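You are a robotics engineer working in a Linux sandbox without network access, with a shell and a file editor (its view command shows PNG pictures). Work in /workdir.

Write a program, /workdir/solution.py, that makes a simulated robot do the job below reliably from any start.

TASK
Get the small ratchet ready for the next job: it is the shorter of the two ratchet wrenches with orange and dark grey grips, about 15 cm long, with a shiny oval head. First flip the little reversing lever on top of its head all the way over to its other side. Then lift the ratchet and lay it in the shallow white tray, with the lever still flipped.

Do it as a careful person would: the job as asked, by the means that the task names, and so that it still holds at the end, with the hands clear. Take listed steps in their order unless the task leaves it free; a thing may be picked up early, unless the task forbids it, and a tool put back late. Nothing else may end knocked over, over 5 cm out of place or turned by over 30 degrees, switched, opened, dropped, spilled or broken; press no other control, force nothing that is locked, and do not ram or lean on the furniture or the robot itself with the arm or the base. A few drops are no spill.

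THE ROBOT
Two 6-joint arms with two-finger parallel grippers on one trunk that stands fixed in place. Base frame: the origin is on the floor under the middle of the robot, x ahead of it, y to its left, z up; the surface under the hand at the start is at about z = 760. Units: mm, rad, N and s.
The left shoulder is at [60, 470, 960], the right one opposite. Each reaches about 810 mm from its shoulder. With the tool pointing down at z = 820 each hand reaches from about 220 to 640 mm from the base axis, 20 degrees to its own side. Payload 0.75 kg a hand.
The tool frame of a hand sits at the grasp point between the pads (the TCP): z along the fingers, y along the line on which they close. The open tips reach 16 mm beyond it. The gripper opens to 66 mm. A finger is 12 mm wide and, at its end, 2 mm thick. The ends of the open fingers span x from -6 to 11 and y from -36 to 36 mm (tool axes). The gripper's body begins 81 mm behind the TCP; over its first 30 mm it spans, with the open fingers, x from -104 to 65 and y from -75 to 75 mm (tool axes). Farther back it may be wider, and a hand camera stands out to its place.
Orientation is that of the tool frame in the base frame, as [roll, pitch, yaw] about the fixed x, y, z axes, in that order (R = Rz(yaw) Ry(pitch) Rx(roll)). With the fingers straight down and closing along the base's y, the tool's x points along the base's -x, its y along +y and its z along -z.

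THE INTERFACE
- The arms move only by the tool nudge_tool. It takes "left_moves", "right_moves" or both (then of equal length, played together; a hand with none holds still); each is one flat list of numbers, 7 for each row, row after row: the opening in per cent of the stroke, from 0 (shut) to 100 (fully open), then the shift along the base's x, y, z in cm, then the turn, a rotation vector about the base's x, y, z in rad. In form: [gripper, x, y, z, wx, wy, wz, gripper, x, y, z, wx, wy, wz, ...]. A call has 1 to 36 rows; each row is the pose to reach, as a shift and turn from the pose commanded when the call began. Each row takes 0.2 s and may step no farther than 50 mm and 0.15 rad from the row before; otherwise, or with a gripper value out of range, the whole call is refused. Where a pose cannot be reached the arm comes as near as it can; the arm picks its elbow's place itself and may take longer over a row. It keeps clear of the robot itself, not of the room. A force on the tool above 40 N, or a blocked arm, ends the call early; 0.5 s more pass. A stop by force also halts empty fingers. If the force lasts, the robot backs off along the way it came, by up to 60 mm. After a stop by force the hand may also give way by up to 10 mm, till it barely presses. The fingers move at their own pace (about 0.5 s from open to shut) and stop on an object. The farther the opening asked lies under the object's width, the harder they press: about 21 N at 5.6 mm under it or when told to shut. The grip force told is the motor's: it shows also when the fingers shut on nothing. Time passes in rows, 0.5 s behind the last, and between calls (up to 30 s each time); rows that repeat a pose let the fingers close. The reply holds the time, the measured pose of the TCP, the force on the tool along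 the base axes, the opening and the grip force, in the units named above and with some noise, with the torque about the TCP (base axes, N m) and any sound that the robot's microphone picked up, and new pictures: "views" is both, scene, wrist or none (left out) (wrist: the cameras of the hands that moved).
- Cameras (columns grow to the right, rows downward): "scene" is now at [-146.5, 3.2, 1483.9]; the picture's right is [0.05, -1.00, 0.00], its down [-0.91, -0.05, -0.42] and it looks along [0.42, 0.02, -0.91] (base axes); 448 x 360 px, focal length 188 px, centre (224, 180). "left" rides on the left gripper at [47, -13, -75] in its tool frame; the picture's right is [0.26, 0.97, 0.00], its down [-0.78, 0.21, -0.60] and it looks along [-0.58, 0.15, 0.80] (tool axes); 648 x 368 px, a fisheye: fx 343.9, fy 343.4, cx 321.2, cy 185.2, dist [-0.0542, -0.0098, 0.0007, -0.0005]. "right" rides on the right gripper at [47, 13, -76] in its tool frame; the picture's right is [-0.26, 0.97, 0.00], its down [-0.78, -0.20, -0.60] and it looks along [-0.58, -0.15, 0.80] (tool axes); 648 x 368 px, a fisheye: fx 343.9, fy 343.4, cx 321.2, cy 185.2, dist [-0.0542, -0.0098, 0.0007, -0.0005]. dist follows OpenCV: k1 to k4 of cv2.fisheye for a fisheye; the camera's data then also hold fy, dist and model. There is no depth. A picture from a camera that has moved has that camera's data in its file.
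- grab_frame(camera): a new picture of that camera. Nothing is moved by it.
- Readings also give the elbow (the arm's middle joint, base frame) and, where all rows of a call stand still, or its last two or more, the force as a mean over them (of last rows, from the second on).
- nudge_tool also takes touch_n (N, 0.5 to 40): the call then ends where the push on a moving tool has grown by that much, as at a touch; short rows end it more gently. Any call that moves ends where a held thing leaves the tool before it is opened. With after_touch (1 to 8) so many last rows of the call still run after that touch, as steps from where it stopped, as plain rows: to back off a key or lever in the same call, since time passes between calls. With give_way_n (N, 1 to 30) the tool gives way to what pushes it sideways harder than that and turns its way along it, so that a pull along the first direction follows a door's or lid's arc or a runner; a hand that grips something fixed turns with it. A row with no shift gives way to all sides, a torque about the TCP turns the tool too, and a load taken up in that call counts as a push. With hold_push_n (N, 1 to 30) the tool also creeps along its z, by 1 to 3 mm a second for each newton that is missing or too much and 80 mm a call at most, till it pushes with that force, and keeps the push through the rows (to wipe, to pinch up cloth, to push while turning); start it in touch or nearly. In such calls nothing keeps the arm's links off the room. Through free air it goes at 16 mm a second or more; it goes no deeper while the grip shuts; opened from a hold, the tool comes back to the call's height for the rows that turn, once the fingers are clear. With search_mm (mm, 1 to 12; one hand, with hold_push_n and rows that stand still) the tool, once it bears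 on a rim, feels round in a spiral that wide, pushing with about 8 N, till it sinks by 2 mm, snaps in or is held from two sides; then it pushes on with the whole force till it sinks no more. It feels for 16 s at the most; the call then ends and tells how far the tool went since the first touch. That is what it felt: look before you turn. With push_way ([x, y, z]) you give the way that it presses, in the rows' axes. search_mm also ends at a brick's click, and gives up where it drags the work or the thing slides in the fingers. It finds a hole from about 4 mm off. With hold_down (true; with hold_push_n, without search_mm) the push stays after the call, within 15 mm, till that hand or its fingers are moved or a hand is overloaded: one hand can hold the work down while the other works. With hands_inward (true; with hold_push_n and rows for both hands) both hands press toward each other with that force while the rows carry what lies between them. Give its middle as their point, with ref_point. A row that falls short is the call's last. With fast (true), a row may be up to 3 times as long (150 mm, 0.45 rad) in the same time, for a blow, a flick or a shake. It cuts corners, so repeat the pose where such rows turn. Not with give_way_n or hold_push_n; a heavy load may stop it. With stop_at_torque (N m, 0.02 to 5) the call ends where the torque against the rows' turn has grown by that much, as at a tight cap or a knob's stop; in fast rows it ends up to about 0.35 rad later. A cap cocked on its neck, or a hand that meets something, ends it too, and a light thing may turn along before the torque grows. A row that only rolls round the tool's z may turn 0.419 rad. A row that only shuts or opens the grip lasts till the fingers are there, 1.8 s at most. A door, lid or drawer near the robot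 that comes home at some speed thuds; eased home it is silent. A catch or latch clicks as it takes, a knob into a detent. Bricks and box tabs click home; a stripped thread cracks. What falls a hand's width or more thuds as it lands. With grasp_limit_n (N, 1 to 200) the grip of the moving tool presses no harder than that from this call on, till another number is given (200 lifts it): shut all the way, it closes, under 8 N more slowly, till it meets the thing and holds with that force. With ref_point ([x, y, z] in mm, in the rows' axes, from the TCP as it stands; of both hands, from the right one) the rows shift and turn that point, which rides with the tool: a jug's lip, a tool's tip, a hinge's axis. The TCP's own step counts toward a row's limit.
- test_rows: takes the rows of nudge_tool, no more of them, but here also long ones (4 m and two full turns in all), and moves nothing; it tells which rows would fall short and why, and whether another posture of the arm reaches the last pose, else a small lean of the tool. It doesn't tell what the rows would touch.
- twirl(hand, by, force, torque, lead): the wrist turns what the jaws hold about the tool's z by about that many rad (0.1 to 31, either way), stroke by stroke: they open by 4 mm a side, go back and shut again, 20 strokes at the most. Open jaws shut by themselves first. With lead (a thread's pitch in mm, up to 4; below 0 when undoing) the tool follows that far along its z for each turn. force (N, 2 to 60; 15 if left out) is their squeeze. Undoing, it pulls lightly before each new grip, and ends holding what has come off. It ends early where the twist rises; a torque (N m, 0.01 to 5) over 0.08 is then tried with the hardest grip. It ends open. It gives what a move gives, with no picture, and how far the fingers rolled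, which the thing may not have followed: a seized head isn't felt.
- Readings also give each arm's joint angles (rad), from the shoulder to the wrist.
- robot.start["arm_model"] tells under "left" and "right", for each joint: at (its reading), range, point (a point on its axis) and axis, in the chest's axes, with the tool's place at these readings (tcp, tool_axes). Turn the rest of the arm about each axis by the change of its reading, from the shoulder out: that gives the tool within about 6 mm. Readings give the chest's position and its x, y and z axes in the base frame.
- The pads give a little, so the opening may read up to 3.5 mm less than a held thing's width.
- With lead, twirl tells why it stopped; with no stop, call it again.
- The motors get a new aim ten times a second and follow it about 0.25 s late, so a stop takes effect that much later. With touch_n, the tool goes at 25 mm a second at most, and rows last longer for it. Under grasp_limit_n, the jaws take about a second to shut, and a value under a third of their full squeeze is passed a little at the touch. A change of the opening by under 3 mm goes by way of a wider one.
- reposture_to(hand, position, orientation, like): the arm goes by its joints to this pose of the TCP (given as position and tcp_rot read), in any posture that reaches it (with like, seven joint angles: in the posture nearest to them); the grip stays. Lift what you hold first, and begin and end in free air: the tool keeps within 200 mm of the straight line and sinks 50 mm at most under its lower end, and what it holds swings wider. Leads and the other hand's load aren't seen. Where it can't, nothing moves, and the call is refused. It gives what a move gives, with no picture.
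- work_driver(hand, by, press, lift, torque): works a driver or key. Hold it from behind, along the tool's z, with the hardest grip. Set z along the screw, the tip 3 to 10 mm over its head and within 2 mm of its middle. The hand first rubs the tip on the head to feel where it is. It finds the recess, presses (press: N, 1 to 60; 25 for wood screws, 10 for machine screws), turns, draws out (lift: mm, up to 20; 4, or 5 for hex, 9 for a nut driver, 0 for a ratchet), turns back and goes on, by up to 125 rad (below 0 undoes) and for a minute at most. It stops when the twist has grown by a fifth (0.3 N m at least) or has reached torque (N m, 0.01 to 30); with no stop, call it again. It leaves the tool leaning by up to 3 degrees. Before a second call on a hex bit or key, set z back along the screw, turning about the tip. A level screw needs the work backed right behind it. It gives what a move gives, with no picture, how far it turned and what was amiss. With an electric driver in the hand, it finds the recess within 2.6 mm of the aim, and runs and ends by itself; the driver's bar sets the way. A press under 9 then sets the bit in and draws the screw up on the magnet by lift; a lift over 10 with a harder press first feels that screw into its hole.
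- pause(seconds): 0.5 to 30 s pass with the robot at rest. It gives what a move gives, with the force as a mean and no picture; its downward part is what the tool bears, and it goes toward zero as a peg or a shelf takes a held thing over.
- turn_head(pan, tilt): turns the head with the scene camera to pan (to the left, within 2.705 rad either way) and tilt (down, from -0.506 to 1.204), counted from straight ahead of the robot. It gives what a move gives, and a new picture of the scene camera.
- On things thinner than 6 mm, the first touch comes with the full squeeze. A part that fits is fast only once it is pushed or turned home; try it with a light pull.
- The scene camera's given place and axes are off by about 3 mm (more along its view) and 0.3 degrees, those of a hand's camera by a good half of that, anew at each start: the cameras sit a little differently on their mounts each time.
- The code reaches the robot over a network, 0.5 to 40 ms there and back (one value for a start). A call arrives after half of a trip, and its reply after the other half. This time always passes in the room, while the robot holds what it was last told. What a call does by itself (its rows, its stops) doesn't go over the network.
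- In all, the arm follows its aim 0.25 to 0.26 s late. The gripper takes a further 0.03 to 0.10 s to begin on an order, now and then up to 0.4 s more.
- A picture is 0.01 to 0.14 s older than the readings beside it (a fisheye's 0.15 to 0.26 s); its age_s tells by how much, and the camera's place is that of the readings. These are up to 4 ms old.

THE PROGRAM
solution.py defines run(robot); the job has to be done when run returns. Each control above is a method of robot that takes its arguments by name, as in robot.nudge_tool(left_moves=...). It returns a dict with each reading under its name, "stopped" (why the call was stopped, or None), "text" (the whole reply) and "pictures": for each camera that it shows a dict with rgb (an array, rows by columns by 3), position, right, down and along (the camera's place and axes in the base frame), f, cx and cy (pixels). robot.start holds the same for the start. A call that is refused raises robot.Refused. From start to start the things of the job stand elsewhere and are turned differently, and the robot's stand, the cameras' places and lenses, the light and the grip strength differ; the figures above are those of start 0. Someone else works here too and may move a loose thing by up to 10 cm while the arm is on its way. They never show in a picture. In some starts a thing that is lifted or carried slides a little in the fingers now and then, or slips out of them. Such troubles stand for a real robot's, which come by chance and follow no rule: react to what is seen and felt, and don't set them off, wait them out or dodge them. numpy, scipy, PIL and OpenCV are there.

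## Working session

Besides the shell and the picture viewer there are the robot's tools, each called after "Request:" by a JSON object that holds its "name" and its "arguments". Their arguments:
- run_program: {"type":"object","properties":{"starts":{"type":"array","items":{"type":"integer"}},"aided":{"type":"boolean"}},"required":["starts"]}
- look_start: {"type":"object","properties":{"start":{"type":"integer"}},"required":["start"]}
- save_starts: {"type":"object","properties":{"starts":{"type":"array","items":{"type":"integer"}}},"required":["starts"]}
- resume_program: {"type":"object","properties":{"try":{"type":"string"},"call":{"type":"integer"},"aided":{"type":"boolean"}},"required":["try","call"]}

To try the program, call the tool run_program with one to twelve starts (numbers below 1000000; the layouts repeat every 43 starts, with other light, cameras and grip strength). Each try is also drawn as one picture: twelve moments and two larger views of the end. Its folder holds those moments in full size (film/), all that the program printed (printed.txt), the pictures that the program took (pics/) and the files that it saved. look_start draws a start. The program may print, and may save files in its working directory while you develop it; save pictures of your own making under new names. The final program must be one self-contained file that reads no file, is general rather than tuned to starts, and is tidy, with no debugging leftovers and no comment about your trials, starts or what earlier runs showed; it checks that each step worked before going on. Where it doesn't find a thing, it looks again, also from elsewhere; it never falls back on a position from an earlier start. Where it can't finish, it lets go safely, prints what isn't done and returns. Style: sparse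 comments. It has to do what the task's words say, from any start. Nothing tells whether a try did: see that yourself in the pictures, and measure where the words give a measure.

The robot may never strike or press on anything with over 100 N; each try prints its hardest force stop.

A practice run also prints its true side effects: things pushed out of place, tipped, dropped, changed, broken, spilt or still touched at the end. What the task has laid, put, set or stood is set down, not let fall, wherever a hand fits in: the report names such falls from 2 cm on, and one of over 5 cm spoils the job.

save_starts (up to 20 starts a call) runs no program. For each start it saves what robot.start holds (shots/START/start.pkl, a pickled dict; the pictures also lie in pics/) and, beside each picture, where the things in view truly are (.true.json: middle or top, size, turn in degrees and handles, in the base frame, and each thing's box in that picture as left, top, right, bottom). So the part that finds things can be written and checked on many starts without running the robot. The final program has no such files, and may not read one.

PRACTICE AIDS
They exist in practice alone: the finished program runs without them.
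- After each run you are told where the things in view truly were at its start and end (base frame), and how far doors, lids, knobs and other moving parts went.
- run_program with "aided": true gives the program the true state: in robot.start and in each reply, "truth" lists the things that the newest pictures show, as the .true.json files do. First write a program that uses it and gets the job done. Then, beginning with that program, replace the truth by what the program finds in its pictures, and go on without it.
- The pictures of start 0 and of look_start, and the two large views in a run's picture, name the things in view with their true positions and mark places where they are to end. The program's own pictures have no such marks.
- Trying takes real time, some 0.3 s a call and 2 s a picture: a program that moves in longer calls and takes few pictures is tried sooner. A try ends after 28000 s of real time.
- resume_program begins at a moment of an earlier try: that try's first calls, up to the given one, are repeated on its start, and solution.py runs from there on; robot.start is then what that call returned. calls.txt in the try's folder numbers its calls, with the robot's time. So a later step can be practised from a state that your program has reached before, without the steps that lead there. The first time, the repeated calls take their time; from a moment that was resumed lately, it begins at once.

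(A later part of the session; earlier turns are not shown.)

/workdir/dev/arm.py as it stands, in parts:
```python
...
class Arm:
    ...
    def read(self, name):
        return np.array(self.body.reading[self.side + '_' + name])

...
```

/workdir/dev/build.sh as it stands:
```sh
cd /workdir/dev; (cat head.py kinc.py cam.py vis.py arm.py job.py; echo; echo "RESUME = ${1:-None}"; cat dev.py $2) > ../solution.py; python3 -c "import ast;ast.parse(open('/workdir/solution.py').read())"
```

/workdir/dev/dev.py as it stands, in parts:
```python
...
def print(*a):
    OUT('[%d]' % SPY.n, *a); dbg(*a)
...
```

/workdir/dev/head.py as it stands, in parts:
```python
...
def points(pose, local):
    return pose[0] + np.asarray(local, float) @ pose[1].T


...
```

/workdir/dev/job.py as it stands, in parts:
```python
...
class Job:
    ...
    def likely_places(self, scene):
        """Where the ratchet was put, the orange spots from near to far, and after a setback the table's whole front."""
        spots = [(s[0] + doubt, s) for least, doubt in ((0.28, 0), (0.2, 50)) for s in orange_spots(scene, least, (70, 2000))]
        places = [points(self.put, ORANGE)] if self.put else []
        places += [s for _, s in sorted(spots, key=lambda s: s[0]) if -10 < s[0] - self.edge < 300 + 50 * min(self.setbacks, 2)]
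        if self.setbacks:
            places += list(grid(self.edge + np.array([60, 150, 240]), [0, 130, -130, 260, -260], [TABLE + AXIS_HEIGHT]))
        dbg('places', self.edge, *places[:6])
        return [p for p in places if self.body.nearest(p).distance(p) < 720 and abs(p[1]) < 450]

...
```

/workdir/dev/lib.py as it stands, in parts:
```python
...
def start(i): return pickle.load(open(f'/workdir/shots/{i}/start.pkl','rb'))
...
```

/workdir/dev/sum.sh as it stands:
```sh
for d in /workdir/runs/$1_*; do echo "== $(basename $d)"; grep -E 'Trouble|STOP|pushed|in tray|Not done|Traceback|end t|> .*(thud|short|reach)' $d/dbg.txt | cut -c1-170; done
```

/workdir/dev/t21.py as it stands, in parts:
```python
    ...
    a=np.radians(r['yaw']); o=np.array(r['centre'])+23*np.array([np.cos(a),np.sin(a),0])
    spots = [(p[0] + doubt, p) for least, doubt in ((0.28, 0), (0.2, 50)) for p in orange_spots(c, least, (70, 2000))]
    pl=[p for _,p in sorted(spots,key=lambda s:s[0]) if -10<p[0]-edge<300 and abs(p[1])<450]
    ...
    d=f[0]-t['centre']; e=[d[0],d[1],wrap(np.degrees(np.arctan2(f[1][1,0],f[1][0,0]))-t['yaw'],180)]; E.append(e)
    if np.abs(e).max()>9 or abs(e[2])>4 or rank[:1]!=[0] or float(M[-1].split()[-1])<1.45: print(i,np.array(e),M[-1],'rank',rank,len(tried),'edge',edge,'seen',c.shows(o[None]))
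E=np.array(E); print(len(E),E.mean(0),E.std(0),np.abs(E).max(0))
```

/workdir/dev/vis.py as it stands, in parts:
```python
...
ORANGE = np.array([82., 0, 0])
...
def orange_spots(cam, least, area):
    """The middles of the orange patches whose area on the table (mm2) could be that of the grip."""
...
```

View /workdir/tmp/m.png

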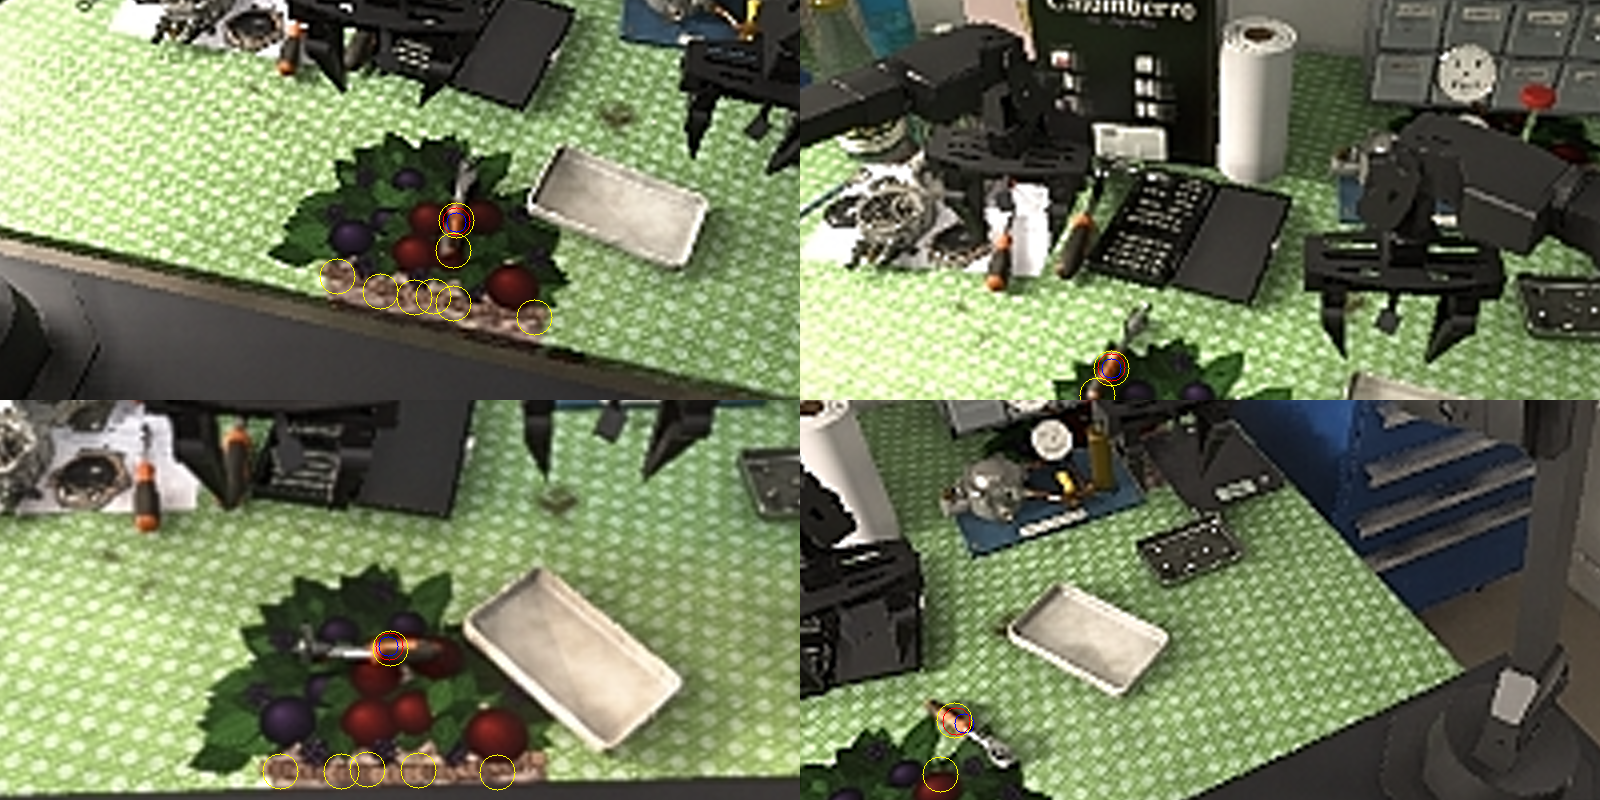

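```bash
cd /workdir/dev; python3 - <<'E'
s=open('job.py').read()
old=s[s.index("        spots = [(s[0] + doubt"):s.index("        if self.setbacks:")]
new="""        spots = [s for least in (0.28, 0.2) for s in sorted(orange_spots(scene, least, (70, 2000)), key=lambda s: s[0])]
        places = [points(self.put, ORANGE)] if self.put else []
        places += [s for s in spots if -10 < s[0] - self.edge < 300 + 50 * min(self.setbacks, 2)]
"""
s=s.replace(old,new).replace("the orange spots from near to far","the clear and the faint orange spots")
open('job.py','w').write(s)
s=open('t21.py').read()
s=s.replace("(0.2, 50)","(0.2, 5000)").replace("np.abs(e).max()>9 or ","")
open('t21.py','w').write(s)
E
python3 t21.py; cat > x3.py <<'E'

_init = Job.__init__
def _i(self, robot):
    _init(self, robot)
    self.setbacks = 1 + int(robot.start['left_position'][0] * 10) % 2
    print('setbacks', self.setbacks)
Job.__init__ = _i
E
sh build.sh None x3.py
```

```text
31 [-4.4 -2.5  1.1] tray match 1.42 rank [0] 2 edge 286.0 seen [ True]
500007 [ 9.6 -0.6  2.4] tray match 1.44 rank [0, 1] 2 edge 217.0 seen [ True]
106 [-1.   1.   0.2] [4.6 4.6 0.9] [14.9 12.7  3. ]
```

Request:
{"name": "run_program", "arguments": {"starts": [68,74,75,76,77,79,80,81,82,83,84,85]}}

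```text
start 68: the program ran to its end; ended at 160 s after 114 calls; force stops 0; side effects: none; picture: runs/028_start68/film.png
truly, at the start (base frame, mm): small ratchet reverse lever middle [381.0, 189.0, 764.0], turned to -25.0 degrees (shut -25.0, open 25.0); small ratchet middle [424.0, 179.0, 771.0], turned -19.0 degrees; spares tray top [304.0, -175.0, 763.0], turned 107.0 degrees; spares tray middle [304.0, -175.0, 771.0], turned 107.0 degrees; star bit socket middle [371.0, 208.0, 791.0], turned -19.0 degrees; small ratchet drive middle [369.0, 202.0, 779.0], turned to 0.0 degrees (shut 0.0, open 360.0); bit case catch middle [606.0, -55.0, 785.0], turned to -0.0 degrees (shut 0.0, open 25.0); spinner handle middle [585.0, 306.0, 772.0], turned 100.0 degrees; long spline bit middle [568.0, 129.0, 774.0], turned -102.0 degrees; long spline bit middle [583.0, 125.0, 774.0], turned -102.0 degrees; long hex bit middle [598.0, 123.0, 774.0], turned -102.0 degrees; bit case lid middle [632.0, 2.0, 772.0], turned to 180.0 degrees (shut 0.0, open 180.0); long hex bit middle [614.0, 119.0, 774.0], turned -102.0 degrees; worn sealing ring middle [592.0, 372.0, 769.0], turned -90.0 degrees; reducer cover middle [596.0, 371.0, 766.0], turned -90.0 degrees; big ratchet middle [663.0, 206.0, 778.0], turned 177.0 degrees
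truly, at the end (base frame, mm): small ratchet reverse lever middle [291.0, -136.0, 770.0], turned to 25.0 degrees (shut -25.0, open 25.0); small ratchet middle [310.0, -175.0, 775.0], turned -72.0 degrees; spares tray top [309.0, -172.0, 763.0], turned 107.0 degrees; spares tray middle [309.0, -172.0, 771.0], turned 107.0 degrees; star bit socket middle [307.0, -114.0, 793.0], turned -72.0 degrees; small ratchet drive middle [298.0, -117.0, 783.0], turned to -0.0 degrees (shut 0.0, open 360.0); small ratchet release button middle [287.0, -121.0, 772.0], slid to -0.0 (shut 0.0, open 3.0); loose bolt middle [531.0, -412.0, 768.0], turned -21.0 degrees; loose bolt middle [537.0, -387.0, 768.0], turned 68.0 degrees; spinner handle middle [585.0, 306.0, 772.0], turned 100.0 degrees; loose bolt middle [562.0, -423.0, 768.0], turned 13.0 degrees; loose bolt middle [533.0, -479.0, 768.0], turned -33.0 degrees; loose bolt middle [556.0, -451.0, 768.0], turned 111.0 degrees; bolt tray middle [560.0, -430.0, 770.0], turned -88.0 degrees; loose bolt middle [586.0, -388.0, 768.0], turned -86.0 degrees; loose bolt middle [584.0, -441.0, 768.0], turned -37.0 degrees
truly, parts that move: small ratchet reverse lever turns from -25 (shut) to 25 (open) degrees: -25 at the start, -25 to 25 on the way, 25 at the end; small ratchet drive turns from 0 (shut) to 360 (open) degrees: 0 at the start, 0 to 0 on the way, -0 at the end; bit case catch turns from 0 (shut) to 25 (open) degrees: -0 at the start, -0 to -0 on the way, -0 at the end; bit case lid turns from 0 (shut) to 180 (open) degrees: 180 at the start, 180 to 180 on the way, 180 at the end; test pump slides from 0 (shut) to 55 (open) mm: -0 at the start, -0 to -0 on the way, -0 at the end; small ratchet release button slides from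 0 (shut) to 3 (open) mm: -0 at the start, -0 to -0 on the way, -0 at the end
[0] setbacks 1
[114] end t 160.4 calls 114 pictures 26

start 74: the program ran to its end; ended at 144 s after 100 calls; force stops 0; side effects: none; picture: runs/028_start74/film.png
truly, at the start (base frame, mm): small ratchet middle [434.0, 144.0, 771.0], turned -7.0 degrees; spares tray top [396.0, -190.0, 763.0], turned -136.0 degrees; star bit socket middle [376.0, 162.0, 791.0], turned -7.0 degrees; small ratchet drive middle [375.0, 155.0, 779.0], turned to 0.0 degrees (shut 0.0, open 360.0); spares tray middle [396.0, -190.0, 771.0], turned -136.0 degrees; long spline bit middle [668.0, 128.0, 774.0], turned -102.0 degrees; spinner handle middle [685.0, 306.0, 772.0], turned 100.0 degrees; long spline bit middle [683.0, 125.0, 774.0], turned -102.0 degrees; long hex bit middle [698.0, 123.0, 774.0], turned -102.0 degrees; long hex bit middle [714.0, 119.0, 774.0], turned -102.0 degrees; bit case catch middle [706.0, -55.0, 785.0], turned to -0.0 degrees (shut 0.0, open 25.0); worn sealing ring middle [692.0, 372.0, 769.0], turned -90.0 degrees; reducer cover middle [696.0, 371.0, 766.0], turned -90.0 degrees; big ratchet middle [763.0, 206.0, 778.0], turned 177.0 degrees; long star bit middle [751.0, 111.0, 774.0], turned -102.0 degrees
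truly, at the end (base frame, mm): small ratchet reverse lever middle [429.0, -152.0, 770.0], turned to 25.0 degrees (shut -25.0, open 25.0); small ratchet middle [400.0, -186.0, 775.0], turned -138.0 degrees; spares tray top [400.0, -194.0, 763.0], turned -137.0 degrees; spares tray middle [400.0, -194.0, 771.0], turned -137.0 degrees; star bit socket middle [454.0, -158.0, 793.0], turned -138.0 degrees; small ratchet release button middle [441.0, -142.0, 772.0], slid to -0.0 (shut 0.0, open 3.0); loose bolt middle [630.0, -413.0, 768.0], turned -21.0 degrees; loose bolt middle [637.0, -387.0, 768.0], turned 68.0 degrees; spinner handle middle [685.0, 306.0, 772.0], turned 100.0 degrees; loose bolt middle [633.0, -479.0, 768.0], turned -33.0 degrees; loose bolt middle [656.0, -452.0, 768.0], turned 111.0 degrees; loose bolt middle [662.0, -423.0, 768.0], turned 13.0 degrees; bolt tray middle [660.0, -430.0, 770.0], turned -88.0 degrees; loose bolt middle [684.0, -441.0, 768.0], turned -37.0 degrees; reducer cover middle [696.0, 371.0, 766.0], turned -90.0 degrees; loose bolt middle [684.0, -481.0, 768.0], turned 115.0 degrees
truly, parts that move: small ratchet drive turns from 0 (shut) to 360 (open) degrees: 0 at the start, 0 to 0 on the way, -0 at the end; bit case catch turns from 0 (shut) to 25 (open) degrees: -0 at the start, -0 to -0 on the way, -0 at the end; small ratchet reverse lever turns from -25 (shut) to 25 (open) degrees: -25 at the start, -25 to 25 on the way, 25 at the end; bit case lid turns from 0 (shut) to 180 (open) degrees: 180 at the start, 180 to 180 on the way, 180 at the end; small ratchet release button slides from 0 (shut) to 3 (open) mm: -0 at the start, -0 to -0 on the way, -0 at the end
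[0] setbacks 1
[100] end t 144.4 calls 100 pictures 26

start 75: the program ran to its end; ended at 135 s after 100 calls; force stops 0; side effects: none; picture: runs/028_start75/film.png
truly, at the start (base frame, mm): small ratchet middle [352.0, 83.0, 771.0], turned 150.0 degrees; spares tray top [311.0, -163.0, 763.0], turned -151.0 degrees; spares tray middle [311.0, -163.0, 771.0], turned -151.0 degrees; star bit socket middle [398.0, 44.0, 791.0], turned 150.0 degrees; small ratchet drive middle [401.0, 50.0, 779.0], turned to 0.0 degrees (shut 0.0, open 360.0); bit case lid middle [632.0, -98.0, 772.0], turned to 180.0 degrees (shut 0.0, open 180.0); loose bolt middle [537.0, -487.0, 768.0], turned 68.0 degrees; pressure screw middle [741.0, -310.0, 792.0], turned to 0.0 degrees (shut 0.0, open 720.0); loose bolt middle [530.0, -513.0, 768.0], turned -21.0 degrees; loose bolt middle [562.0, -523.0, 768.0], turned 13.0 degrees; bolt tray middle [560.0, -530.0, 770.0], turned -88.0 degrees; vent valve middle [744.0, -410.0, 810.0], turned to 0.0 degrees (shut 0.0, open 90.0); long spline bit middle [568.0, 28.0, 774.0], turned -102.0 degrees; test pump middle [745.0, -470.0, 941.0], slid to -0.0 (shut 0.0, open 55.0); long spline bit middle [583.0, 25.0, 774.0], turned -102.0 degrees; domed cover middle [792.0, -310.0, 828.0], turned -90.0 degrees
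truly, at the end (base frame, mm): small ratchet reverse lever middle [335.0, -125.0, 770.0], turned to 25.0 degrees (shut -25.0, open 25.0); small ratchet middle [300.0, -152.0, 775.0], turned -151.0 degrees; spares tray top [315.0, -166.0, 763.0], turned -151.0 degrees; star bit socket middle [359.0, -137.0, 793.0], turned -151.0 degrees; spares tray middle [315.0, -166.0, 771.0], turned -151.0 degrees; small ratchet drive middle [355.0, -128.0, 783.0], turned to 0.0 degrees (shut 0.0, open 360.0); small ratchet release button middle [349.0, -118.0, 772.0], slid to -0.0 (shut 0.0, open 3.0); loose bolt middle [537.0, -487.0, 768.0], turned 68.0 degrees; loose bolt middle [530.0, -513.0, 768.0], turned -21.0 degrees; spinner handle middle [585.0, 206.0, 772.0], turned 100.0 degrees; reducer body middle [597.0, 362.0, 783.0], turned -90.0 degrees; worn sealing ring middle [592.0, 272.0, 769.0], turned -90.0 degrees; reducer cover middle [596.0, 271.0, 766.0], turned -90.0 degrees; loose bolt middle [562.0, -523.0, 768.0], turned 13.0 degrees; loose bolt middle [586.0, -488.0, 768.0], turned -86.0 degrees; bolt tray middle [560.0, -530.0, 770.0], turned -88.0 degrees
truly, parts that move: small ratchet drive turns from 0 (shut) to 360 (open) degrees: 0 at the start, 0 to 0 on the way, 0 at the end; bit case lid turns from 0 (shut) to 180 (open) degrees: 180 at the start, 180 to 180 on the way, 180 at the end; pressure screw turns from 0 (shut) to 720 (open) degrees: 0 at the start, 0 to 0 on the way, 0 at the end; vent valve turns from 0 (shut) to 90 (open) degrees: 0 at the start, 0 to 0 on the way, 0 at the end; test pump slides from 0 (shut) to 55 (open) mm: -0 at the start, -0 to -0 on the way, -0 at the end; bit case catch turns from 0 (shut) to 25 (open) degrees: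 -0 at the start, -0 to -0 on the way, -0 at the end; small ratchet reverse lever turns from -25 (shut) to 25 (open) degrees: -25 at the start, -25 to 25 on the way, 25 at the end; small ratchet release button slides from 0 (shut) to 3 (open) mm: -0 at the start, -0 to -0 on the way, -0 at the end
[0] setbacks 2
[100] end t 134.6 calls 100 pictures 26

start 76: the program ran to its end; ended at 153 s after 115 calls; force stops 0; side effects: none; picture: runs/028_start76/film.png
truly, at the start (base frame, mm): small ratchet middle [399.0, -10.0, 771.0], turned 29.0 degrees; spares tray top [471.0, -187.0, 763.0], turned -149.0 degrees; star bit socket middle [342.0, -29.0, 791.0], turned 29.0 degrees; small ratchet drive middle [345.0, -35.0, 779.0], turned to 0.0 degrees (shut 0.0, open 360.0); long spline bit middle [568.0, 179.0, 774.0], turned -102.0 degrees; spares tray middle [471.0, -187.0, 771.0], turned -149.0 degrees; long spline bit middle [583.0, 175.0, 774.0], turned -102.0 degrees; long hex bit middle [598.0, 173.0, 774.0], turned -102.0 degrees; loose bolt middle [537.0, -337.0, 768.0], turned 68.0 degrees; loose bolt middle [531.0, -362.0, 768.0], turned -21.0 degrees; bit case catch middle [606.0, -5.0, 785.0], turned to -0.0 degrees (shut 0.0, open 25.0); long hex bit middle [614.0, 169.0, 774.0], turned -102.0 degrees; loose bolt middle [562.0, -373.0, 768.0], turned 13.0 degrees; loose bolt middle [556.0, -401.0, 768.0], turned 111.0 degrees; bit case lid middle [632.0, 52.0, 772.0], turned to 180.0 degrees (shut 0.0, open 180.0); bolt tray middle [560.0, -380.0, 770.0], turned -88.0 degrees
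truly, at the end (base frame, mm): small ratchet reverse lever middle [499.0, -153.0, 778.0], turned to 25.0 degrees (shut -25.0, open 25.0); small ratchet middle [464.0, -180.0, 775.0], turned -153.0 degrees; spares tray top [473.0, -191.0, 763.0], turned -149.0 degrees; loose bolt middle [531.0, -362.0, 768.0], turned -21.0 degrees; spares tray middle [473.0, -191.0, 771.0], turned -149.0 degrees; loose bolt middle [537.0, -337.0, 768.0], turned 68.0 degrees; loose bolt middle [533.0, -429.0, 768.0], turned -33.0 degrees; loose bolt middle [556.0, -401.0, 768.0], turned 111.0 degrees; spinner handle middle [585.0, 356.0, 772.0], turned 100.0 degrees; loose bolt middle [562.0, -373.0, 768.0], turned 13.0 degrees; bolt tray middle [560.0, -380.0, 770.0], turned -88.0 degrees; star bit socket middle [527.0, -173.0, 773.0], turned -153.0 degrees; small ratchet release button middle [513.0, -147.0, 779.0], slid to -0.0 (shut 0.0, open 3.0); loose bolt middle [586.0, -338.0, 768.0], turned -86.0 degrees; loose bolt middle [584.0, -391.0, 768.0], turned -37.0 degrees; loose bolt middle [584.0, -431.0, 768.0], turned 115.0 degrees
truly, parts that move: small ratchet drive turns from 0 (shut) to 360 (open) degrees: 0 at the start, 0 to 0 on the way, 0 at the end; bit case catch turns from 0 (shut) to 25 (open) degrees: -0 at the start, -0 to -0 on the way, -0 at the end; bit case lid turns from 0 (shut) to 180 (open) degrees: 180 at the start, 180 to 180 on the way, 180 at the end; small ratchet reverse lever turns from -25 (shut) to 25 (open) degrees: -25 at the start, -25 to 25 on the way, 25 at the end; small ratchet release button slides from 0 (shut) to 3 (open) mm: -0 at the start, -0 to -0 on the way, -0 at the end; test pump slides from 0 (shut) to 55 (open) mm: -0 at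 the start, -0 to -0 on the way, -0 at the end; vent valve turns from 0 (shut) to 90 (open) degrees: 0 at the start, 0 to 0 on the way, 0 at the end
[0] setbacks 2
[115] end t 152.6 calls 115 pictures 29

start 77: the program ran to its end; ended at 154 s after 113 calls; force stops 0; side effects: none; picture: runs/028_start77/film.png
truly, at the start (base frame, mm): small ratchet middle [437.0, 80.0, 771.0], turned -97.0 degrees; spares tray top [344.0, -193.0, 763.0], turned 30.0 degrees; spares tray middle [344.0, -193.0, 771.0], turned 30.0 degrees; star bit socket middle [455.0, 138.0, 791.0], turned -97.0 degrees; bit case catch middle [656.0, -55.0, 785.0], turned to -0.0 degrees (shut 0.0, open 25.0); long spline bit middle [618.0, 128.0, 774.0], turned -102.0 degrees; bit case lid middle [682.0, 2.0, 772.0], turned to 180.0 degrees (shut 0.0, open 180.0)
truly, at the end (base frame, mm): small ratchet reverse lever middle [377.0, -159.0, 769.0], turned to 25.0 degrees (shut -25.0, open 25.0); small ratchet middle [340.0, -182.0, 775.0], turned -154.0 degrees; spares tray top [347.0, -196.0, 763.0], turned 30.0 degrees; spares tray middle [347.0, -196.0, 771.0], turned 30.0 degrees; star bit socket middle [399.0, -169.0, 794.0], turned -154.0 degrees; small ratchet release button middle [391.0, -152.0, 770.0], slid to -0.0 (shut 0.0, open 3.0); loose bolt middle [580.0, -413.0, 768.0], turned -21.0 degrees; loose bolt middle [587.0, -387.0, 768.0], turned 68.0 degrees; spinner handle middle [635.0, 306.0, 772.0], turned 100.0 degrees; loose bolt middle [606.0, -452.0, 768.0], turned 111.0 degrees; bolt tray middle [610.0, -430.0, 770.0], turned -88.0 degrees; loose bolt middle [636.0, -388.0, 768.0], turned -86.0 degrees; reducer cover middle [646.0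, 371.0, 766.0], turned -90.0 degrees; reducer body middle [647.0, 462.0, 783.0], turned -90.0 degrees; long spline bit middle [618.0, 128.0, 774.0], turned -102.0 degrees; long spline bit middle [633.0, 125.0, 774.0], turned -102.0 degrees
truly, parts that move: bit case catch turns from 0 (shut) to 25 (open) degrees: -0 at the start, -0 to -0 on the way, -0 at the end; bit case lid turns from 0 (shut) to 180 (open) degrees: 180 at the start, 180 to 180 on the way, 180 at the end; small ratchet drive turns from 0 (shut) to 360 (open) degrees: 0 at the start, 0 to 0 on the way, 0 at the end; small ratchet reverse lever turns from -25 (shut) to 25 (open) degrees: -25 at the start, -25 to 25 on the way, 25 at the end; small ratchet release button slides from 0 (shut) to 3 (open) mm: -0 at the start, -0 to -0 on the way, -0 at the end
[0] setbacks 2
[113] end t 153.9 calls 113 pictures 26

start 79: the program ran to its end; ended at 134 s after 97 calls; force stops 0; side effects: none; picture: runs/028_start79/film.png
truly, at the start (base frame, mm): small ratchet middle [497.0, 125.0, 771.0], turned -77.0 degrees; spares tray top [440.0, -157.0, 763.0], turned 166.0 degrees; spares tray middle [440.0, -157.0, 771.0], turned 166.0 degrees; star bit socket middle [495.0, 185.0, 791.0], turned -77.0 degrees; small ratchet drive middle [488.0, 184.0, 779.0], turned to 0.0 degrees (shut 0.0, open 360.0); long spline bit middle [618.0, 178.0, 774.0], turned -102.0 degrees; long spline bit middle [633.0, 175.0, 774.0], turned -102.0 degrees; bit case catch middle [656.0, -5.0, 785.0], turned to -0.0 degrees (shut 0.0, open 25.0); long hex bit middle [648.0, 173.0, 774.0], turned -102.0 degrees; spinner handle middle [635.0, 356.0, 772.0], turned 100.0 degrees; long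 hex bit middle [664.0, 169.0, 774.0], turned -102.0 degrees; bit case lid middle [682.0, 52.0, 772.0], turned to 180.0 degrees (shut 0.0, open 180.0); long star bit middle [701.0, 161.0, 774.0], turned -102.0 degrees; big ratchet middle [713.0, 256.0, 778.0], turned 177.0 degrees; bit case middle [707.0, 166.0, 770.0], turned -102.0 degrees; loose bolt middle [636.0, -338.0, 768.0], turned -86.0 degrees
truly, at the end (base frame, mm): small ratchet reverse lever middle [491.0, -165.0, 769.0], turned to 25.0 degrees (shut -25.0, open 25.0); small ratchet middle [448.0, -156.0, 775.0], turned 162.0 degrees; spares tray top [440.0, -160.0, 763.0], turned 166.0 degrees; star bit socket middle [500.0, -188.0, 794.0], turned 162.0 degrees; spares tray middle [440.0, -160.0, 771.0], turned 166.0 degrees; small ratchet release button middle [506.0, -171.0, 770.0], slid to -0.0 (shut 0.0, open 3.0); loose bolt middle [587.0, -337.0, 768.0], turned 68.0 degrees; bolt tray middle [610.0, -380.0, 770.0], turned -88.0 degrees; spinner handle middle [635.0, 356.0, 772.0], turned 100.0 degrees; loose bolt middle [636.0, -338.0, 768.0], turned -86.0 degrees; long spline bit middle [618.0, 178.0, 774.0], turned -102.0 degrees; reducer cover middle [646.0, 421.0, 766.0], turned -90.0 degrees; long spline bit middle [633.0, 175.0, 774.0], turned -102.0 degrees; long hex bit middle [648.0, 173.0, 774.0], turned -102.0 degrees; reducer body middle [647.0, 512.0, 783.0], turned -90.0 degrees
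truly, parts that move: small ratchet drive turns from 0 (shut) to 360 (open) degrees: 0 at the start, 0 to 0 on the way, -0 at the end; bit case catch turns from 0 (shut) to 25 (open) degrees: -0 at the start, -0 to -0 on the way, -0 at the end; bit case lid turns from 0 (shut) to 180 (open) degrees: 180 at the start, 180 to 180 on the way, 180 at the end; small ratchet reverse lever turns from -25 (shut) to 25 (open) degrees: -25 at the start, -25 to 25 on the way, 25 at the end; small ratchet release button slides from 0 (shut) to 3 (open) mm: -0 at the start, -0 to -0 on the way, -0 at the end; test pump slides from 0 (shut) to 55 (open) mm: -0 at the start, -0 to -0 on the way, -0 at the end; filter plug turns from 0 (shut) to 720 (open) degrees: 0 at the start, 0 to 0 on the way, 0 at the end; vent valve turns from 0 (shut) to 90 (open) degrees: 0 at the start, 0 to 0 on the way, 0 at the end
[0] setbacks 1
[97] end t 133.9 calls 97 pictures 26

start 80: the program ran to its end; ended at 142 s after 102 calls; force stops 0; side effects: none; picture: runs/028_start80/film.png
truly, at the start (base frame, mm): small ratchet middle [449.0, 100.0, 771.0], turned 89.0 degrees; spares tray top [337.0, -158.0, 763.0], turned 157.0 degrees; spares tray middle [337.0, -158.0, 771.0], turned 157.0 degrees; star bit socket middle [438.0, 41.0, 791.0], turned 89.0 degrees; small ratchet drive middle [444.0, 41.0, 779.0], turned to 0.0 degrees (shut 0.0, open 360.0); spinner handle middle [635.0, 256.0, 772.0], turned 100.0 degrees; long spline bit middle [618.0, 78.0, 774.0], turned -102.0 degrees; long spline bit middle [633.0, 75.0, 774.0], turned -102.0 degrees; bit case catch middle [656.0, -105.0, 785.0], turned to -0.0 degrees (shut 0.0, open 25.0); long hex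 bit middle [648.0, 73.0, 774.0], turned -102.0 degrees; long hex bit middle [664.0, 69.0, 774.0], turned -102.0 degrees; worn sealing ring middle [642.0, 322.0, 769.0], turned -90.0 degrees; reducer cover middle [646.0, 321.0, 766.0], turned -90.0 degrees; big ratchet middle [713.0, 156.0, 778.0], turned 177.0 degrees; bit case lid middle [682.0, -48.0, 772.0], turned to 180.0 degrees (shut 0.0, open 180.0); long star bit middle [701.0, 61.0, 774.0], turned -102.0 degrees
truly, at the end (base frame, mm): small ratchet reverse lever middle [363.0, -152.0, 769.0], turned to 25.0 degrees (shut -25.0, open 25.0); small ratchet middle [319.0, -146.0, 775.0], turned 166.0 degrees; spares tray top [335.0, -162.0, 763.0], turned 158.0 degrees; star bit socket middle [373.0, -174.0, 794.0], turned 166.0 degrees; spares tray middle [335.0, -162.0, 771.0], turned 158.0 degrees; small ratchet release button middle [378.0, -157.0, 770.0], slid to -0.0 (shut 0.0, open 3.0); loose bolt middle [587.0, -437.0, 768.0], turned 68.0 degrees; loose bolt middle [580.0, -463.0, 768.0], turned -21.0 degrees; spinner handle middle [635.0, 256.0, 772.0], turned 100.0 degrees; bolt tray middle [610.0, -480.0, 770.0], turned -88.0 degrees; reducer cover middle [646.0, 321.0, 766.0], turned -90.0 degrees; loose bolt middle [583.0, -529.0, 768.0], turned -33.0 degrees; reducer body middle [647.0, 412.0, 783.0], turned -90.0 degrees; sheet of squared paper middle [702.0, 366.0, 760.0], its own corners [[599.0, 531.0, 760.0], [599.0, 201.0, 760.0], [805.0, 201.0, 760.0], [805.0, 531.0, 760.0]], 100% lying open
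truly, parts that move: small ratchet drive turns from 0 (shut) to 360 (open) degrees: 0 at the start, 0 to 0 on the way, -0 at the end; bit case catch turns from 0 (shut) to 25 (open) degrees: -0 at the start, -0 to -0 on the way, -0 at the end; bit case lid turns from 0 (shut) to 180 (open) degrees: 180 at the start, 180 to 180 on the way, 180 at the end; small ratchet reverse lever turns from -25 (shut) to 25 (open) degrees: -25 at the start, -25 to 25 on the way, 25 at the end; small ratchet release button slides from 0 (shut) to 3 (open) mm: -0 at the start, -0 to -0 on the way, -0 at the end
[0] setbacks 2
[102] end t 142.3 calls 102 pictures 26

start 81: the program ran to its end; ended at 136 s after 99 calls; force stops 0; side effects: none; picture: runs/028_start81/film.png
truly, at the start (base frame, mm): small ratchet middle [433.0, 95.0, 771.0], turned 146.0 degrees; spares tray top [424.0, -148.0, 763.0], turned 174.0 degrees; spares tray middle [424.0, -148.0, 771.0], turned 174.0 degrees; spinner handle middle [585.0, 256.0, 772.0], turned 100.0 degrees; long spline bit middle [568.0, 78.0, 774.0], turned -102.0 degrees; long spline bit middle [583.0, 75.0, 774.0], turned -102.0 degrees; long hex bit middle [598.0, 73.0, 774.0], turned -102.0 degrees; long hex bit middle [614.0, 69.0, 774.0], turned -102.0 degrees; big ratchet middle [663.0, 156.0, 778.0], turned 177.0 degrees; worn sealing ring middle [592.0, 322.0, 769.0], turned -90.0 degrees; reducer cover middle [596.0, 321.0, 766.0], turned -90.0 degrees; long star bit middle [651.0, 61.0, 774.0], turned -102.0 degrees; bit case middle [657.0, 66.0, 770.0], turned -102.0 degrees; bit case catch middle [606.0, -105.0, 785.0], turned to -0.0 degrees (shut 0.0, open 25.0); long star bit middle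 [668.0, 58.0, 774.0], turned -102.0 degrees; small socket middle [667.0, 269.0, 766.0], turned 100.0 degrees
truly, at the end (base frame, mm): small ratchet reverse lever middle [470.0, -151.0, 769.0], turned to 25.0 degrees (shut -25.0, open 25.0); small ratchet middle [426.0, -149.0, 775.0], turned 170.0 degrees; spares tray top [421.0, -156.0, 763.0], turned 174.0 degrees; star bit socket middle [482.0, -172.0, 794.0], turned 170.0 degrees; spares tray middle [421.0, -156.0, 771.0], turned 174.0 degrees; loose bolt middle [537.0, -437.0, 768.0], turned 68.0 degrees; small ratchet release button middle [486.0, -154.0, 770.0], slid to -0.0 (shut 0.0, open 3.0); loose bolt middle [530.0, -463.0, 768.0], turned -21.0 degrees; spinner handle middle [585.0, 256.0, 772.0], turned 100.0 degrees; loose bolt middle [562.0, -473.0, 768.0], turned 13.0 degrees; reducer cover middle [596.0, 321.0, 766.0], turned -90.0 degrees; loose bolt middle [586.0, -438.0, 768.0], turned -86.0 degrees; bolt tray middle [560.0, -480.0, 770.0], turned -88.0 degrees; loose bolt middle [556.0, -501.0, 768.0], turned 111.0 degrees; reducer body middle [597.0, 412.0, 783.0], turned -90.0 degrees; loose bolt middle [533.0, -529.0, 768.0], turned -33.0 degrees
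truly, parts that move: bit case catch turns from 0 (shut) to 25 (open) degrees: -0 at the start, -0 to -0 on the way, -0 at the end; bit case lid turns from 0 (shut) to 180 (open) degrees: 180 at the start, 180 to 180 on the way, 180 at the end; test pump slides from 0 (shut) to 55 (open) mm: -0 at the start, -0 to -0 on the way, -0 at the end; small ratchet drive turns from 0 (shut) to 360 (open) degrees: 0 at the start, 0 to 0 on the way, -0 at the end; small ratchet reverse lever turns from -25 (shut) to 25 (open) degrees: -25 at the start, -25 to 25 on the way, 25 at the end; small ratchet release button slides from 0 (shut) to 3 (open) mm: -0 at the start, -0 to -0 on the way, -0 at the end; pressure screw turns from 0 (shut) to 720 (open) degrees: 0 at the start, 0 to 0 on the way, 0 at the end
[0] setbacks 1
[99] end t 136.1 calls 99 pictures 26

start 82: the program ran to its end; ended at 143 s after 103 calls; force stops 0; side effects: none; picture: runs/028_start82/film.png
truly, at the start (base frame, mm): small ratchet middle [385.0, 152.0, 771.0], turned -9.0 degrees; spares tray top [461.0, -185.0, 763.0], turned 173.0 degrees; star bit socket middle [329.0, 172.0, 791.0], turned -9.0 degrees; small ratchet drive middle [328.0, 166.0, 779.0], turned to 0.0 degrees (shut 0.0, open 360.0); long spline bit middle [618.0, 179.0, 774.0], turned -102.0 degrees; long spline bit middle [633.0, 175.0, 774.0], turned -102.0 degrees; spares tray middle [461.0, -185.0, 771.0], turned 173.0 degrees; spinner handle middle [635.0, 356.0, 772.0], turned 100.0 degrees; long hex bit middle [648.0, 173.0, 774.0], turned -102.0 degrees; long hex bit middle [664.0, 169.0, 774.0], turned -102.0 degrees; big ratchet middle [713.0, 256.0, 778.0], turned 177.0 degrees;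 long star bit middle [701.0, 161.0, 774.0], turned -102.0 degrees; bit case middle [706.0, 166.0, 770.0], turned -102.0 degrees; bit case lid middle [682.0, 52.0, 772.0], turned to 180.0 degrees (shut 0.0, open 180.0); bit case catch middle [656.0, -5.0, 785.0], turned to -0.0 degrees (shut 0.0, open 25.0); long star bit middle [718.0, 158.0, 774.0], turned -102.0 degrees
truly, at the end (base frame, mm): small ratchet reverse lever middle [504.0, -188.0, 769.0], turned to 25.0 degrees (shut -25.0, open 25.0); small ratchet middle [461.0, -190.0, 775.0], turned 177.0 degrees; spares tray top [461.0, -189.0, 763.0], turned 173.0 degrees; star bit socket middle [519.0, -207.0, 794.0], turned 177.0 degrees; spares tray middle [461.0, -189.0, 771.0], turned 173.0 degrees; small ratchet release button middle [520.0, -189.0, 770.0], slid to -0.0 (shut 0.0, open 3.0); loose bolt middle [581.0, -362.0, 768.0], turned -21.0 degrees; loose bolt middle [587.0, -337.0, 768.0], turned 68.0 degrees; loose bolt middle [583.0, -429.0, 768.0], turned -33.0 degrees; spinner handle middle [635.0, 356.0, 772.0], turned 100.0 degrees; bolt tray middle [610.0, -380.0, 770.0], turned -88.0 degrees; loose bolt middle [636.0, -338.0, 768.0], turned -86.0 degrees; reducer cover middle [646.0, 421.0, 766.0], turned -90.0 degrees; long spline bit middle [618.0, 179.0, 774.0], turned -102.0 degrees; long spline bit middle [633.0, 175.0, 774.0], turned -102.0 degrees; long hex bit middle [648.0, 173.0, 774.0], turned -102.0 degrees
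truly, parts that move: small ratchet drive turns from 0 (shut) to 360 (open) degrees: 0 at the start, 0 to 0 on the way, -0 at the end; bit case lid turns from 0 (shut) to 180 (open) degrees: 180 at the start, 180 to 180 on the way, 180 at the end; bit case catch turns from 0 (shut) to 25 (open) degrees: -0 at the start, -0 to -0 on the way, -0 at the end; small ratchet reverse lever turns from -25 (shut) to 25 (open) degrees: -25 at the start, -25 to 25 on the way, 25 at the end; small ratchet release button slides from 0 (shut) to 3 (open) mm: -0 at the start, -0 to -0 on the way, -0 at the end; test pump slides from 0 (shut) to 55 (open) mm: -0 at the start, -0 to -0 on the way, -0 at the end; vent valve turns from 0 (shut) to 90 (open) degrees: 0 at the start, 0 to 0 on the way, 0 at the end
[0] setbacks 1
[103] end t 142.9 calls 103 pictures 26

start 83: the program ran to its end; ended at 147 s after 113 calls; force stops 0; side effects: none; picture: runs/028_start83/film.png
truly, at the start (base frame, mm): small ratchet middle [338.0, 128.0, 771.0], turned 113.0 degrees; spares tray top [363.0, -159.0, 763.0], turned -137.0 degrees; spares tray middle [363.0, -159.0, 771.0], turned -137.0 degrees; star bit socket middle [351.0, 70.0, 791.0], turned 113.0 degrees; small ratchet drive middle [357.0, 72.0, 779.0], turned to 0.0 degrees (shut 0.0, open 360.0); bit case catch middle [656.0, -105.0, 785.0], turned to -0.0 degrees (shut 0.0, open 25.0); bit case lid middle [682.0, -48.0, 772.0], turned to 180.0 degrees (shut 0.0, open 180.0); long spline bit middle [618.0, 78.0, 774.0], turned -102.0 degrees; long spline bit middle [633.0, 75.0, 774.0], turned -102.0 degrees; spinner handle middle [635.0, 256.0, 772.0], turned 100.0 degrees; long hex bit middle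 [648.0, 73.0, 774.0], turned -102.0 degrees; long hex bit middle [664.0, 69.0, 774.0], turned -102.0 degrees; long star bit middle [701.0, 61.0, 774.0], turned -102.0 degrees; bit case middle [707.0, 66.0, 770.0], turned -102.0 degrees; bolt tray middle [610.0, -480.0, 770.0], turned -88.0 degrees; short hex bit middle [731.0, 31.0, 774.0], turned -102.0 degrees
truly, at the end (base frame, mm): small ratchet reverse lever middle [385.0, -119.0, 769.0], turned to 25.0 degrees (shut -25.0, open 25.0); small ratchet middle [358.0, -153.0, 775.0], turned -135.0 degrees; spares tray top [367.0, -161.0, 763.0], turned -137.0 degrees; spares tray middle [367.0, -161.0, 771.0], turned -137.0 degrees; star bit socket middle [409.0, -121.0, 794.0], turned -135.0 degrees; small ratchet release button middle [397.0, -108.0, 770.0], slid to -0.0 (shut 0.0, open 3.0); loose bolt middle [587.0, -437.0, 768.0], turned 68.0 degrees; loose bolt middle [580.0, -463.0, 768.0], turned -21.0 degrees; spinner handle middle [635.0, 256.0, 772.0], turned 100.0 degrees; bolt tray middle [610.0, -480.0, 770.0], turned -88.0 degrees; loose bolt middle [583.0, -529.0, 768.0], turned -33.0 degrees; worn sealing ring middle [642.0, 322.0, 769.0], turned -90.0 degrees; reducer cover middle [646.0, 321.0, 766.0], turned -90.0 degrees; reducer body middle [647.0, 412.0, 783.0], turned -90.0 degrees
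truly, parts that move: small ratchet drive turns from 0 (shut) to 360 (open) degrees: 0 at the start, 0 to 0 on the way, -0 at the end; bit case catch turns from 0 (shut) to 25 (open) degrees: -0 at the start, -0 to -0 on the way, -0 at the end; bit case lid turns from 0 (shut) to 180 (open) degrees: 180 at the start, 180 to 180 on the way, 180 at the end; small ratchet reverse lever turns from -25 (shut) to 25 (open) degrees: -25 at the start, -25 to 25 on the way, 25 at the end; small ratchet release button slides from 0 (shut) to 3 (open) mm: -0 at the start, -0 to -0 on the way, -0 at the end
[0] setbacks 2
[113] end t 147.1 calls 113 pictures 28

start 84: the program ran to its end; ended at 134 s after 98 calls; force stops 0; side effects: none; picture: runs/028_start84/film.png
truly, at the start (base frame, mm): small ratchet middle [384.0, 106.0, 771.0], turned -163.0 degrees; spares tray top [457.0, -80.0, 763.0], turned 120.0 degrees; spares tray middle [457.0, -80.0, 771.0], turned 120.0 degrees; star bit socket middle [444.0, 114.0, 791.0], turned -163.0 degrees; small ratchet drive middle [442.0, 120.0, 779.0], turned to 0.0 degrees (shut 0.0, open 360.0); bit case catch middle [706.0, -55.0, 785.0], turned to -0.0 degrees (shut 0.0, open 25.0); spinner handle middle [685.0, 306.0, 772.0], turned 100.0 degrees; long spline bit middle [668.0, 128.0, 774.0], turned -102.0 degrees; long spline bit middle [683.0, 125.0, 774.0], turned -102.0 degrees; bit case lid middle [732.0, 2.0, 772.0], turned to 180.0 degrees (shut 0.0, open 180.0); long hex bit middle [698.0, 123.0, 774.0], turned -102.0 degrees; worn sealing ring middle [692.0, 372.0, 769.0], turned -90.0 degrees; reducer cover middle [696.0, 371.0, 766.0], turned -90.0 degrees; long hex bit middle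 [714.0, 119.0, 774.0], turned -102.0 degrees; loose bolt middle [630.0, -413.0, 768.0], turned -21.0 degrees; big ratchet middle [763.0, 206.0, 778.0], turned 177.0 degrees
truly, at the end (base frame, mm): small ratchet reverse lever middle [483.0, -106.0, 769.0], turned to 25.0 degrees (shut -25.0, open 25.0); small ratchet middle [457.0, -71.0, 775.0], turned 120.0 degrees; spares tray top [452.0, -83.0, 763.0], turned 120.0 degrees; star bit socket middle [475.0, -129.0, 794.0], turned 120.0 degrees; small ratchet release button middle [490.0, -120.0, 770.0], slid to -0.0 (shut 0.0, open 3.0); spares tray middle [452.0, -83.0, 771.0], turned 120.0 degrees; loose bolt middle [630.0, -413.0, 768.0], turned -21.0 degrees; loose bolt middle [637.0, -387.0, 768.0], turned 68.0 degrees; spinner handle middle [685.0, 306.0, 772.0], turned 100.0 degrees; loose bolt middle [633.0, -479.0, 768.0], turned -33.0 degrees; loose bolt middle [656.0, -452.0, 768.0], turned 111.0 degrees; loose bolt middle [662.0, -423.0, 768.0], turned 13.0 degrees; bolt tray middle [660.0, -430.0, 770.0], turned -88.0 degrees; loose bolt middle [684.0, -441.0, 768.0], turned -37.0 degrees; reducer cover middle [696.0, 371.0, 766.0], turned -90.0 degrees; loose bolt middle [684.0, -481.0, 768.0], turned 115.0 degrees
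truly, parts that move: small ratchet drive turns from 0 (shut) to 360 (open) degrees: 0 at the start, 0 to 0 on the way, 0 at the end; bit case catch turns from 0 (shut) to 25 (open) degrees: -0 at the start, -0 to -0 on the way, -0 at the end; bit case lid turns from 0 (shut) to 180 (open) degrees: 180 at the start, 180 to 180 on the way, 180 at the end; small ratchet reverse lever turns from -25 (shut) to 25 (open) degrees: -25 at the start, -25 to 25 on the way, 25 at the end; small ratchet release button slides from 0 (shut) to 3 (open) mm: -0 at the start, -0 to -0 on the way, -0 at the end
[0] setbacks 2
[98] end t 134.0 calls 98 pictures 26

start 85: the program ran to its end; ended at 103 s after 77 calls; force stops 0; side effects: none; picture: runs/028_start85/film.png
truly, at the start (base frame, mm): small ratchet middle [308.0, 40.0, 771.0], turned -151.0 degrees; spares tray top [336.0, -104.0, 763.0], turned 22.0 degrees; star bit socket middle [365.0, 60.0, 791.0], turned -151.0 degrees; small ratchet drive middle [362.0, 65.0, 779.0], turned to 0.0 degrees (shut 0.0, open 360.0); spares tray middle [336.0, -104.0, 771.0], turned 22.0 degrees; long spline bit middle [568.0, 128.0, 774.0], turned -102.0 degrees; long spline bit middle [583.0, 125.0, 774.0], turned -102.0 degrees; long hex bit middle [598.0, 123.0, 774.0], turned -102.0 degrees; spinner handle middle [585.0, 306.0, 772.0], turned 100.0 degrees; long hex bit middle [614.0, 119.0, 774.0], turned -102.0 degrees; big ratchet middle [663.0, 206.0, 778.0], turned 177.0 degrees; long star bit middle [651.0, 111.0, 774.0], turned -102.0 degrees; bit case middle [657.0, 116.0, 770.0], turned -102.0 degrees; long star bit middle [668.0, 108.0, 774.0], turned -102.0 degrees; bit case lid middle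 [632.0, 2.0, 772.0], turned to 180.0 degrees (shut 0.0, open 180.0); bit case catch middle [606.0, -55.0, 785.0], turned to -0.0 degrees (shut 0.0, open 25.0)
truly, at the end (base frame, mm): small ratchet reverse lever middle [368.0, -69.0, 769.0], turned to 25.0 degrees (shut -25.0, open 25.0); small ratchet middle [330.0, -90.0, 775.0], turned -158.0 degrees; spares tray top [337.0, -109.0, 763.0], turned 22.0 degrees; loose bolt middle [537.0, -387.0, 768.0], turned 68.0 degrees; loose bolt middle [530.0, -413.0, 768.0], turned -21.0 degrees; spares tray middle [337.0, -109.0, 771.0], turned 22.0 degrees; spinner handle middle [585.0, 306.0, 772.0], turned 100.0 degrees; star bit socket middle [389.0, -80.0, 794.0], turned -158.0 degrees; loose bolt middle [562.0, -423.0, 768.0], turned 13.0 degrees; loose bolt middle [556.0, -451.0, 768.0], turned 111.0 degrees; loose bolt middle [533.0, -479.0, 768.0], turned -33.0 degrees; bolt tray middle [560.0, -430.0, 770.0], turned -88.0 degrees; small ratchet drive middle [386.0, -73.0, 783.0], turned to -0.0 degrees (shut 0.0, open 360.0); loose bolt middle [586.0, -388.0, 768.0], turned -86.0 degrees; small ratchet release button middle [383.0, -63.0, 770.0], slid to -0.0 (shut 0.0, open 3.0); reducer cover middle [596.0, 371.0, 766.0], turned -90.0 degrees
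truly, parts that move: small ratchet drive turns from 0 (shut) to 360 (open) degrees: 0 at the start, 0 to 0 on the way, -0 at the end; bit case lid turns from 0 (shut) to 180 (open) degrees: 180 at the start, 180 to 180 on the way, 180 at the end; bit case catch turns from 0 (shut) to 25 (open) degrees: -0 at the start, -0 to -0 on the way, -0 at the end; test pump slides from 0 (shut) to 55 (open) mm: -0 at the start, -0 to -0 on the way, -0 at the end; small ratchet reverse lever turns from -25 (shut) to 25 (open) degrees: -25 at the start, -25 to 25 on the way, 25 at the end; small ratchet release button slides from 0 (shut) to 3 (open) mm: -0 at the start, -0 to -0 on the way, -0 at the end
[0] setbacks 1
[77] end t 102.9 calls 77 pictures 22
```

```bash
cd /workdir/dev; sh sum.sh 028; ls ../runs | grep -E '^02[5-9]'
```

```text
== 028_start68
[94] pushed ['click'] False out 0.5 over -1.8 angle 22
[113] in tray False [ 68.6  -0.3 -13.1 -75.3  -6.5 -13. ] roll -42
[114] end t 160.4 calls 114 pictures 26
== 028_start74
[81] pushed ['click'] False out 0.0 over -0.6 angle 18
[99] in tray False [ 79.9   5.6  -4.7 -63.9   6.2 -11.4] roll -42
[100] end t 144.4 calls 100 pictures 26
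== 028_start75
[81] pushed ['click'] False out -0.3 over -1.2 angle 12
[99] in tray False [ 67.6  21.1  -5.4 -76.4  16.1  -5.9] roll -46
[100] end t 134.6 calls 100 pictures 26
== 028_start76
[96] pushed ['click'] False out -1.5 over -0.5 angle 18
[114] in tray False [ 69.4   6.9  -0.5 -73.5  18.7 -14.1] roll -101
[115] end t 152.6 calls 115 pictures 29
== 028_start77
[94] pushed ['click'] False out -0.5 over -1.1 angle 20
[112] in tray False [ 74.5  14.2  -7.4 -69.4  18.  -12.3] roll -34
[113] end t 153.9 calls 113 pictures 26
== 028_start79
[78] pushed ['click'] False out 0.3 over -1.0 angle 18
[96] in tray False [-79.3  -4.   -7.9  64.5 -11.6  -6.1] roll -35
[97] end t 133.9 calls 97 pictures 26
== 028_start80
[83] pushed ['click'] False out -0.4 over -2.0 angle 25
[101] in tray False [-63.  -22.5 -16.6  78.2   4.6  -7.8] roll -37
[102] end t 142.3 calls 102 pictures 26
== 028_start81
[79] pushed ['click'] False out -0.3 over -0.9 angle 20
[98] in tray False [-77.2  -7.7 -11.5  66.7 -13.4 -11.1] roll -35
[99] end t 136.1 calls 99 pictures 26
== 028_start82
[83] pushed ['click'] False out -0.8 over -0.8 angle 20
[102] in tray False [-71.5  -8.6 -10.1  72.    3.9 -11.5] roll -39
[103] end t 142.9 calls 103 pictures 26
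== 028_start83
[92] pushed ['click'] False out -0.4 over -0.3 angle 18
[112] in tray False [ 71.9  15.   -6.2 -71.8   6.  -10.8] roll -35
[113] end t 147.1 calls 113 pictures 28
== 028_start84
[78] pushed ['click'] False out 0.5 over -0.8 angle 18
[97] in tray False [-64.  -15.   -9.3  79.9  -9.6  -7.2] roll -35
[98] end t 134.0 calls 98 pictures 26
== 028_start85
[58] pushed ['click'] False out -0.0 over -1.3 angle 20
[76] in tray False [ 77.3  27.  -17.6 -66.6  20.9 -17.5] roll -43
[77] end t 102.9 calls 77 pictures 22
028_start68
028_start74
028_start75
028_start76
028_start77
028_start79
028_start80
028_start81
028_start82
028_start83
028_start84
028_start85
```

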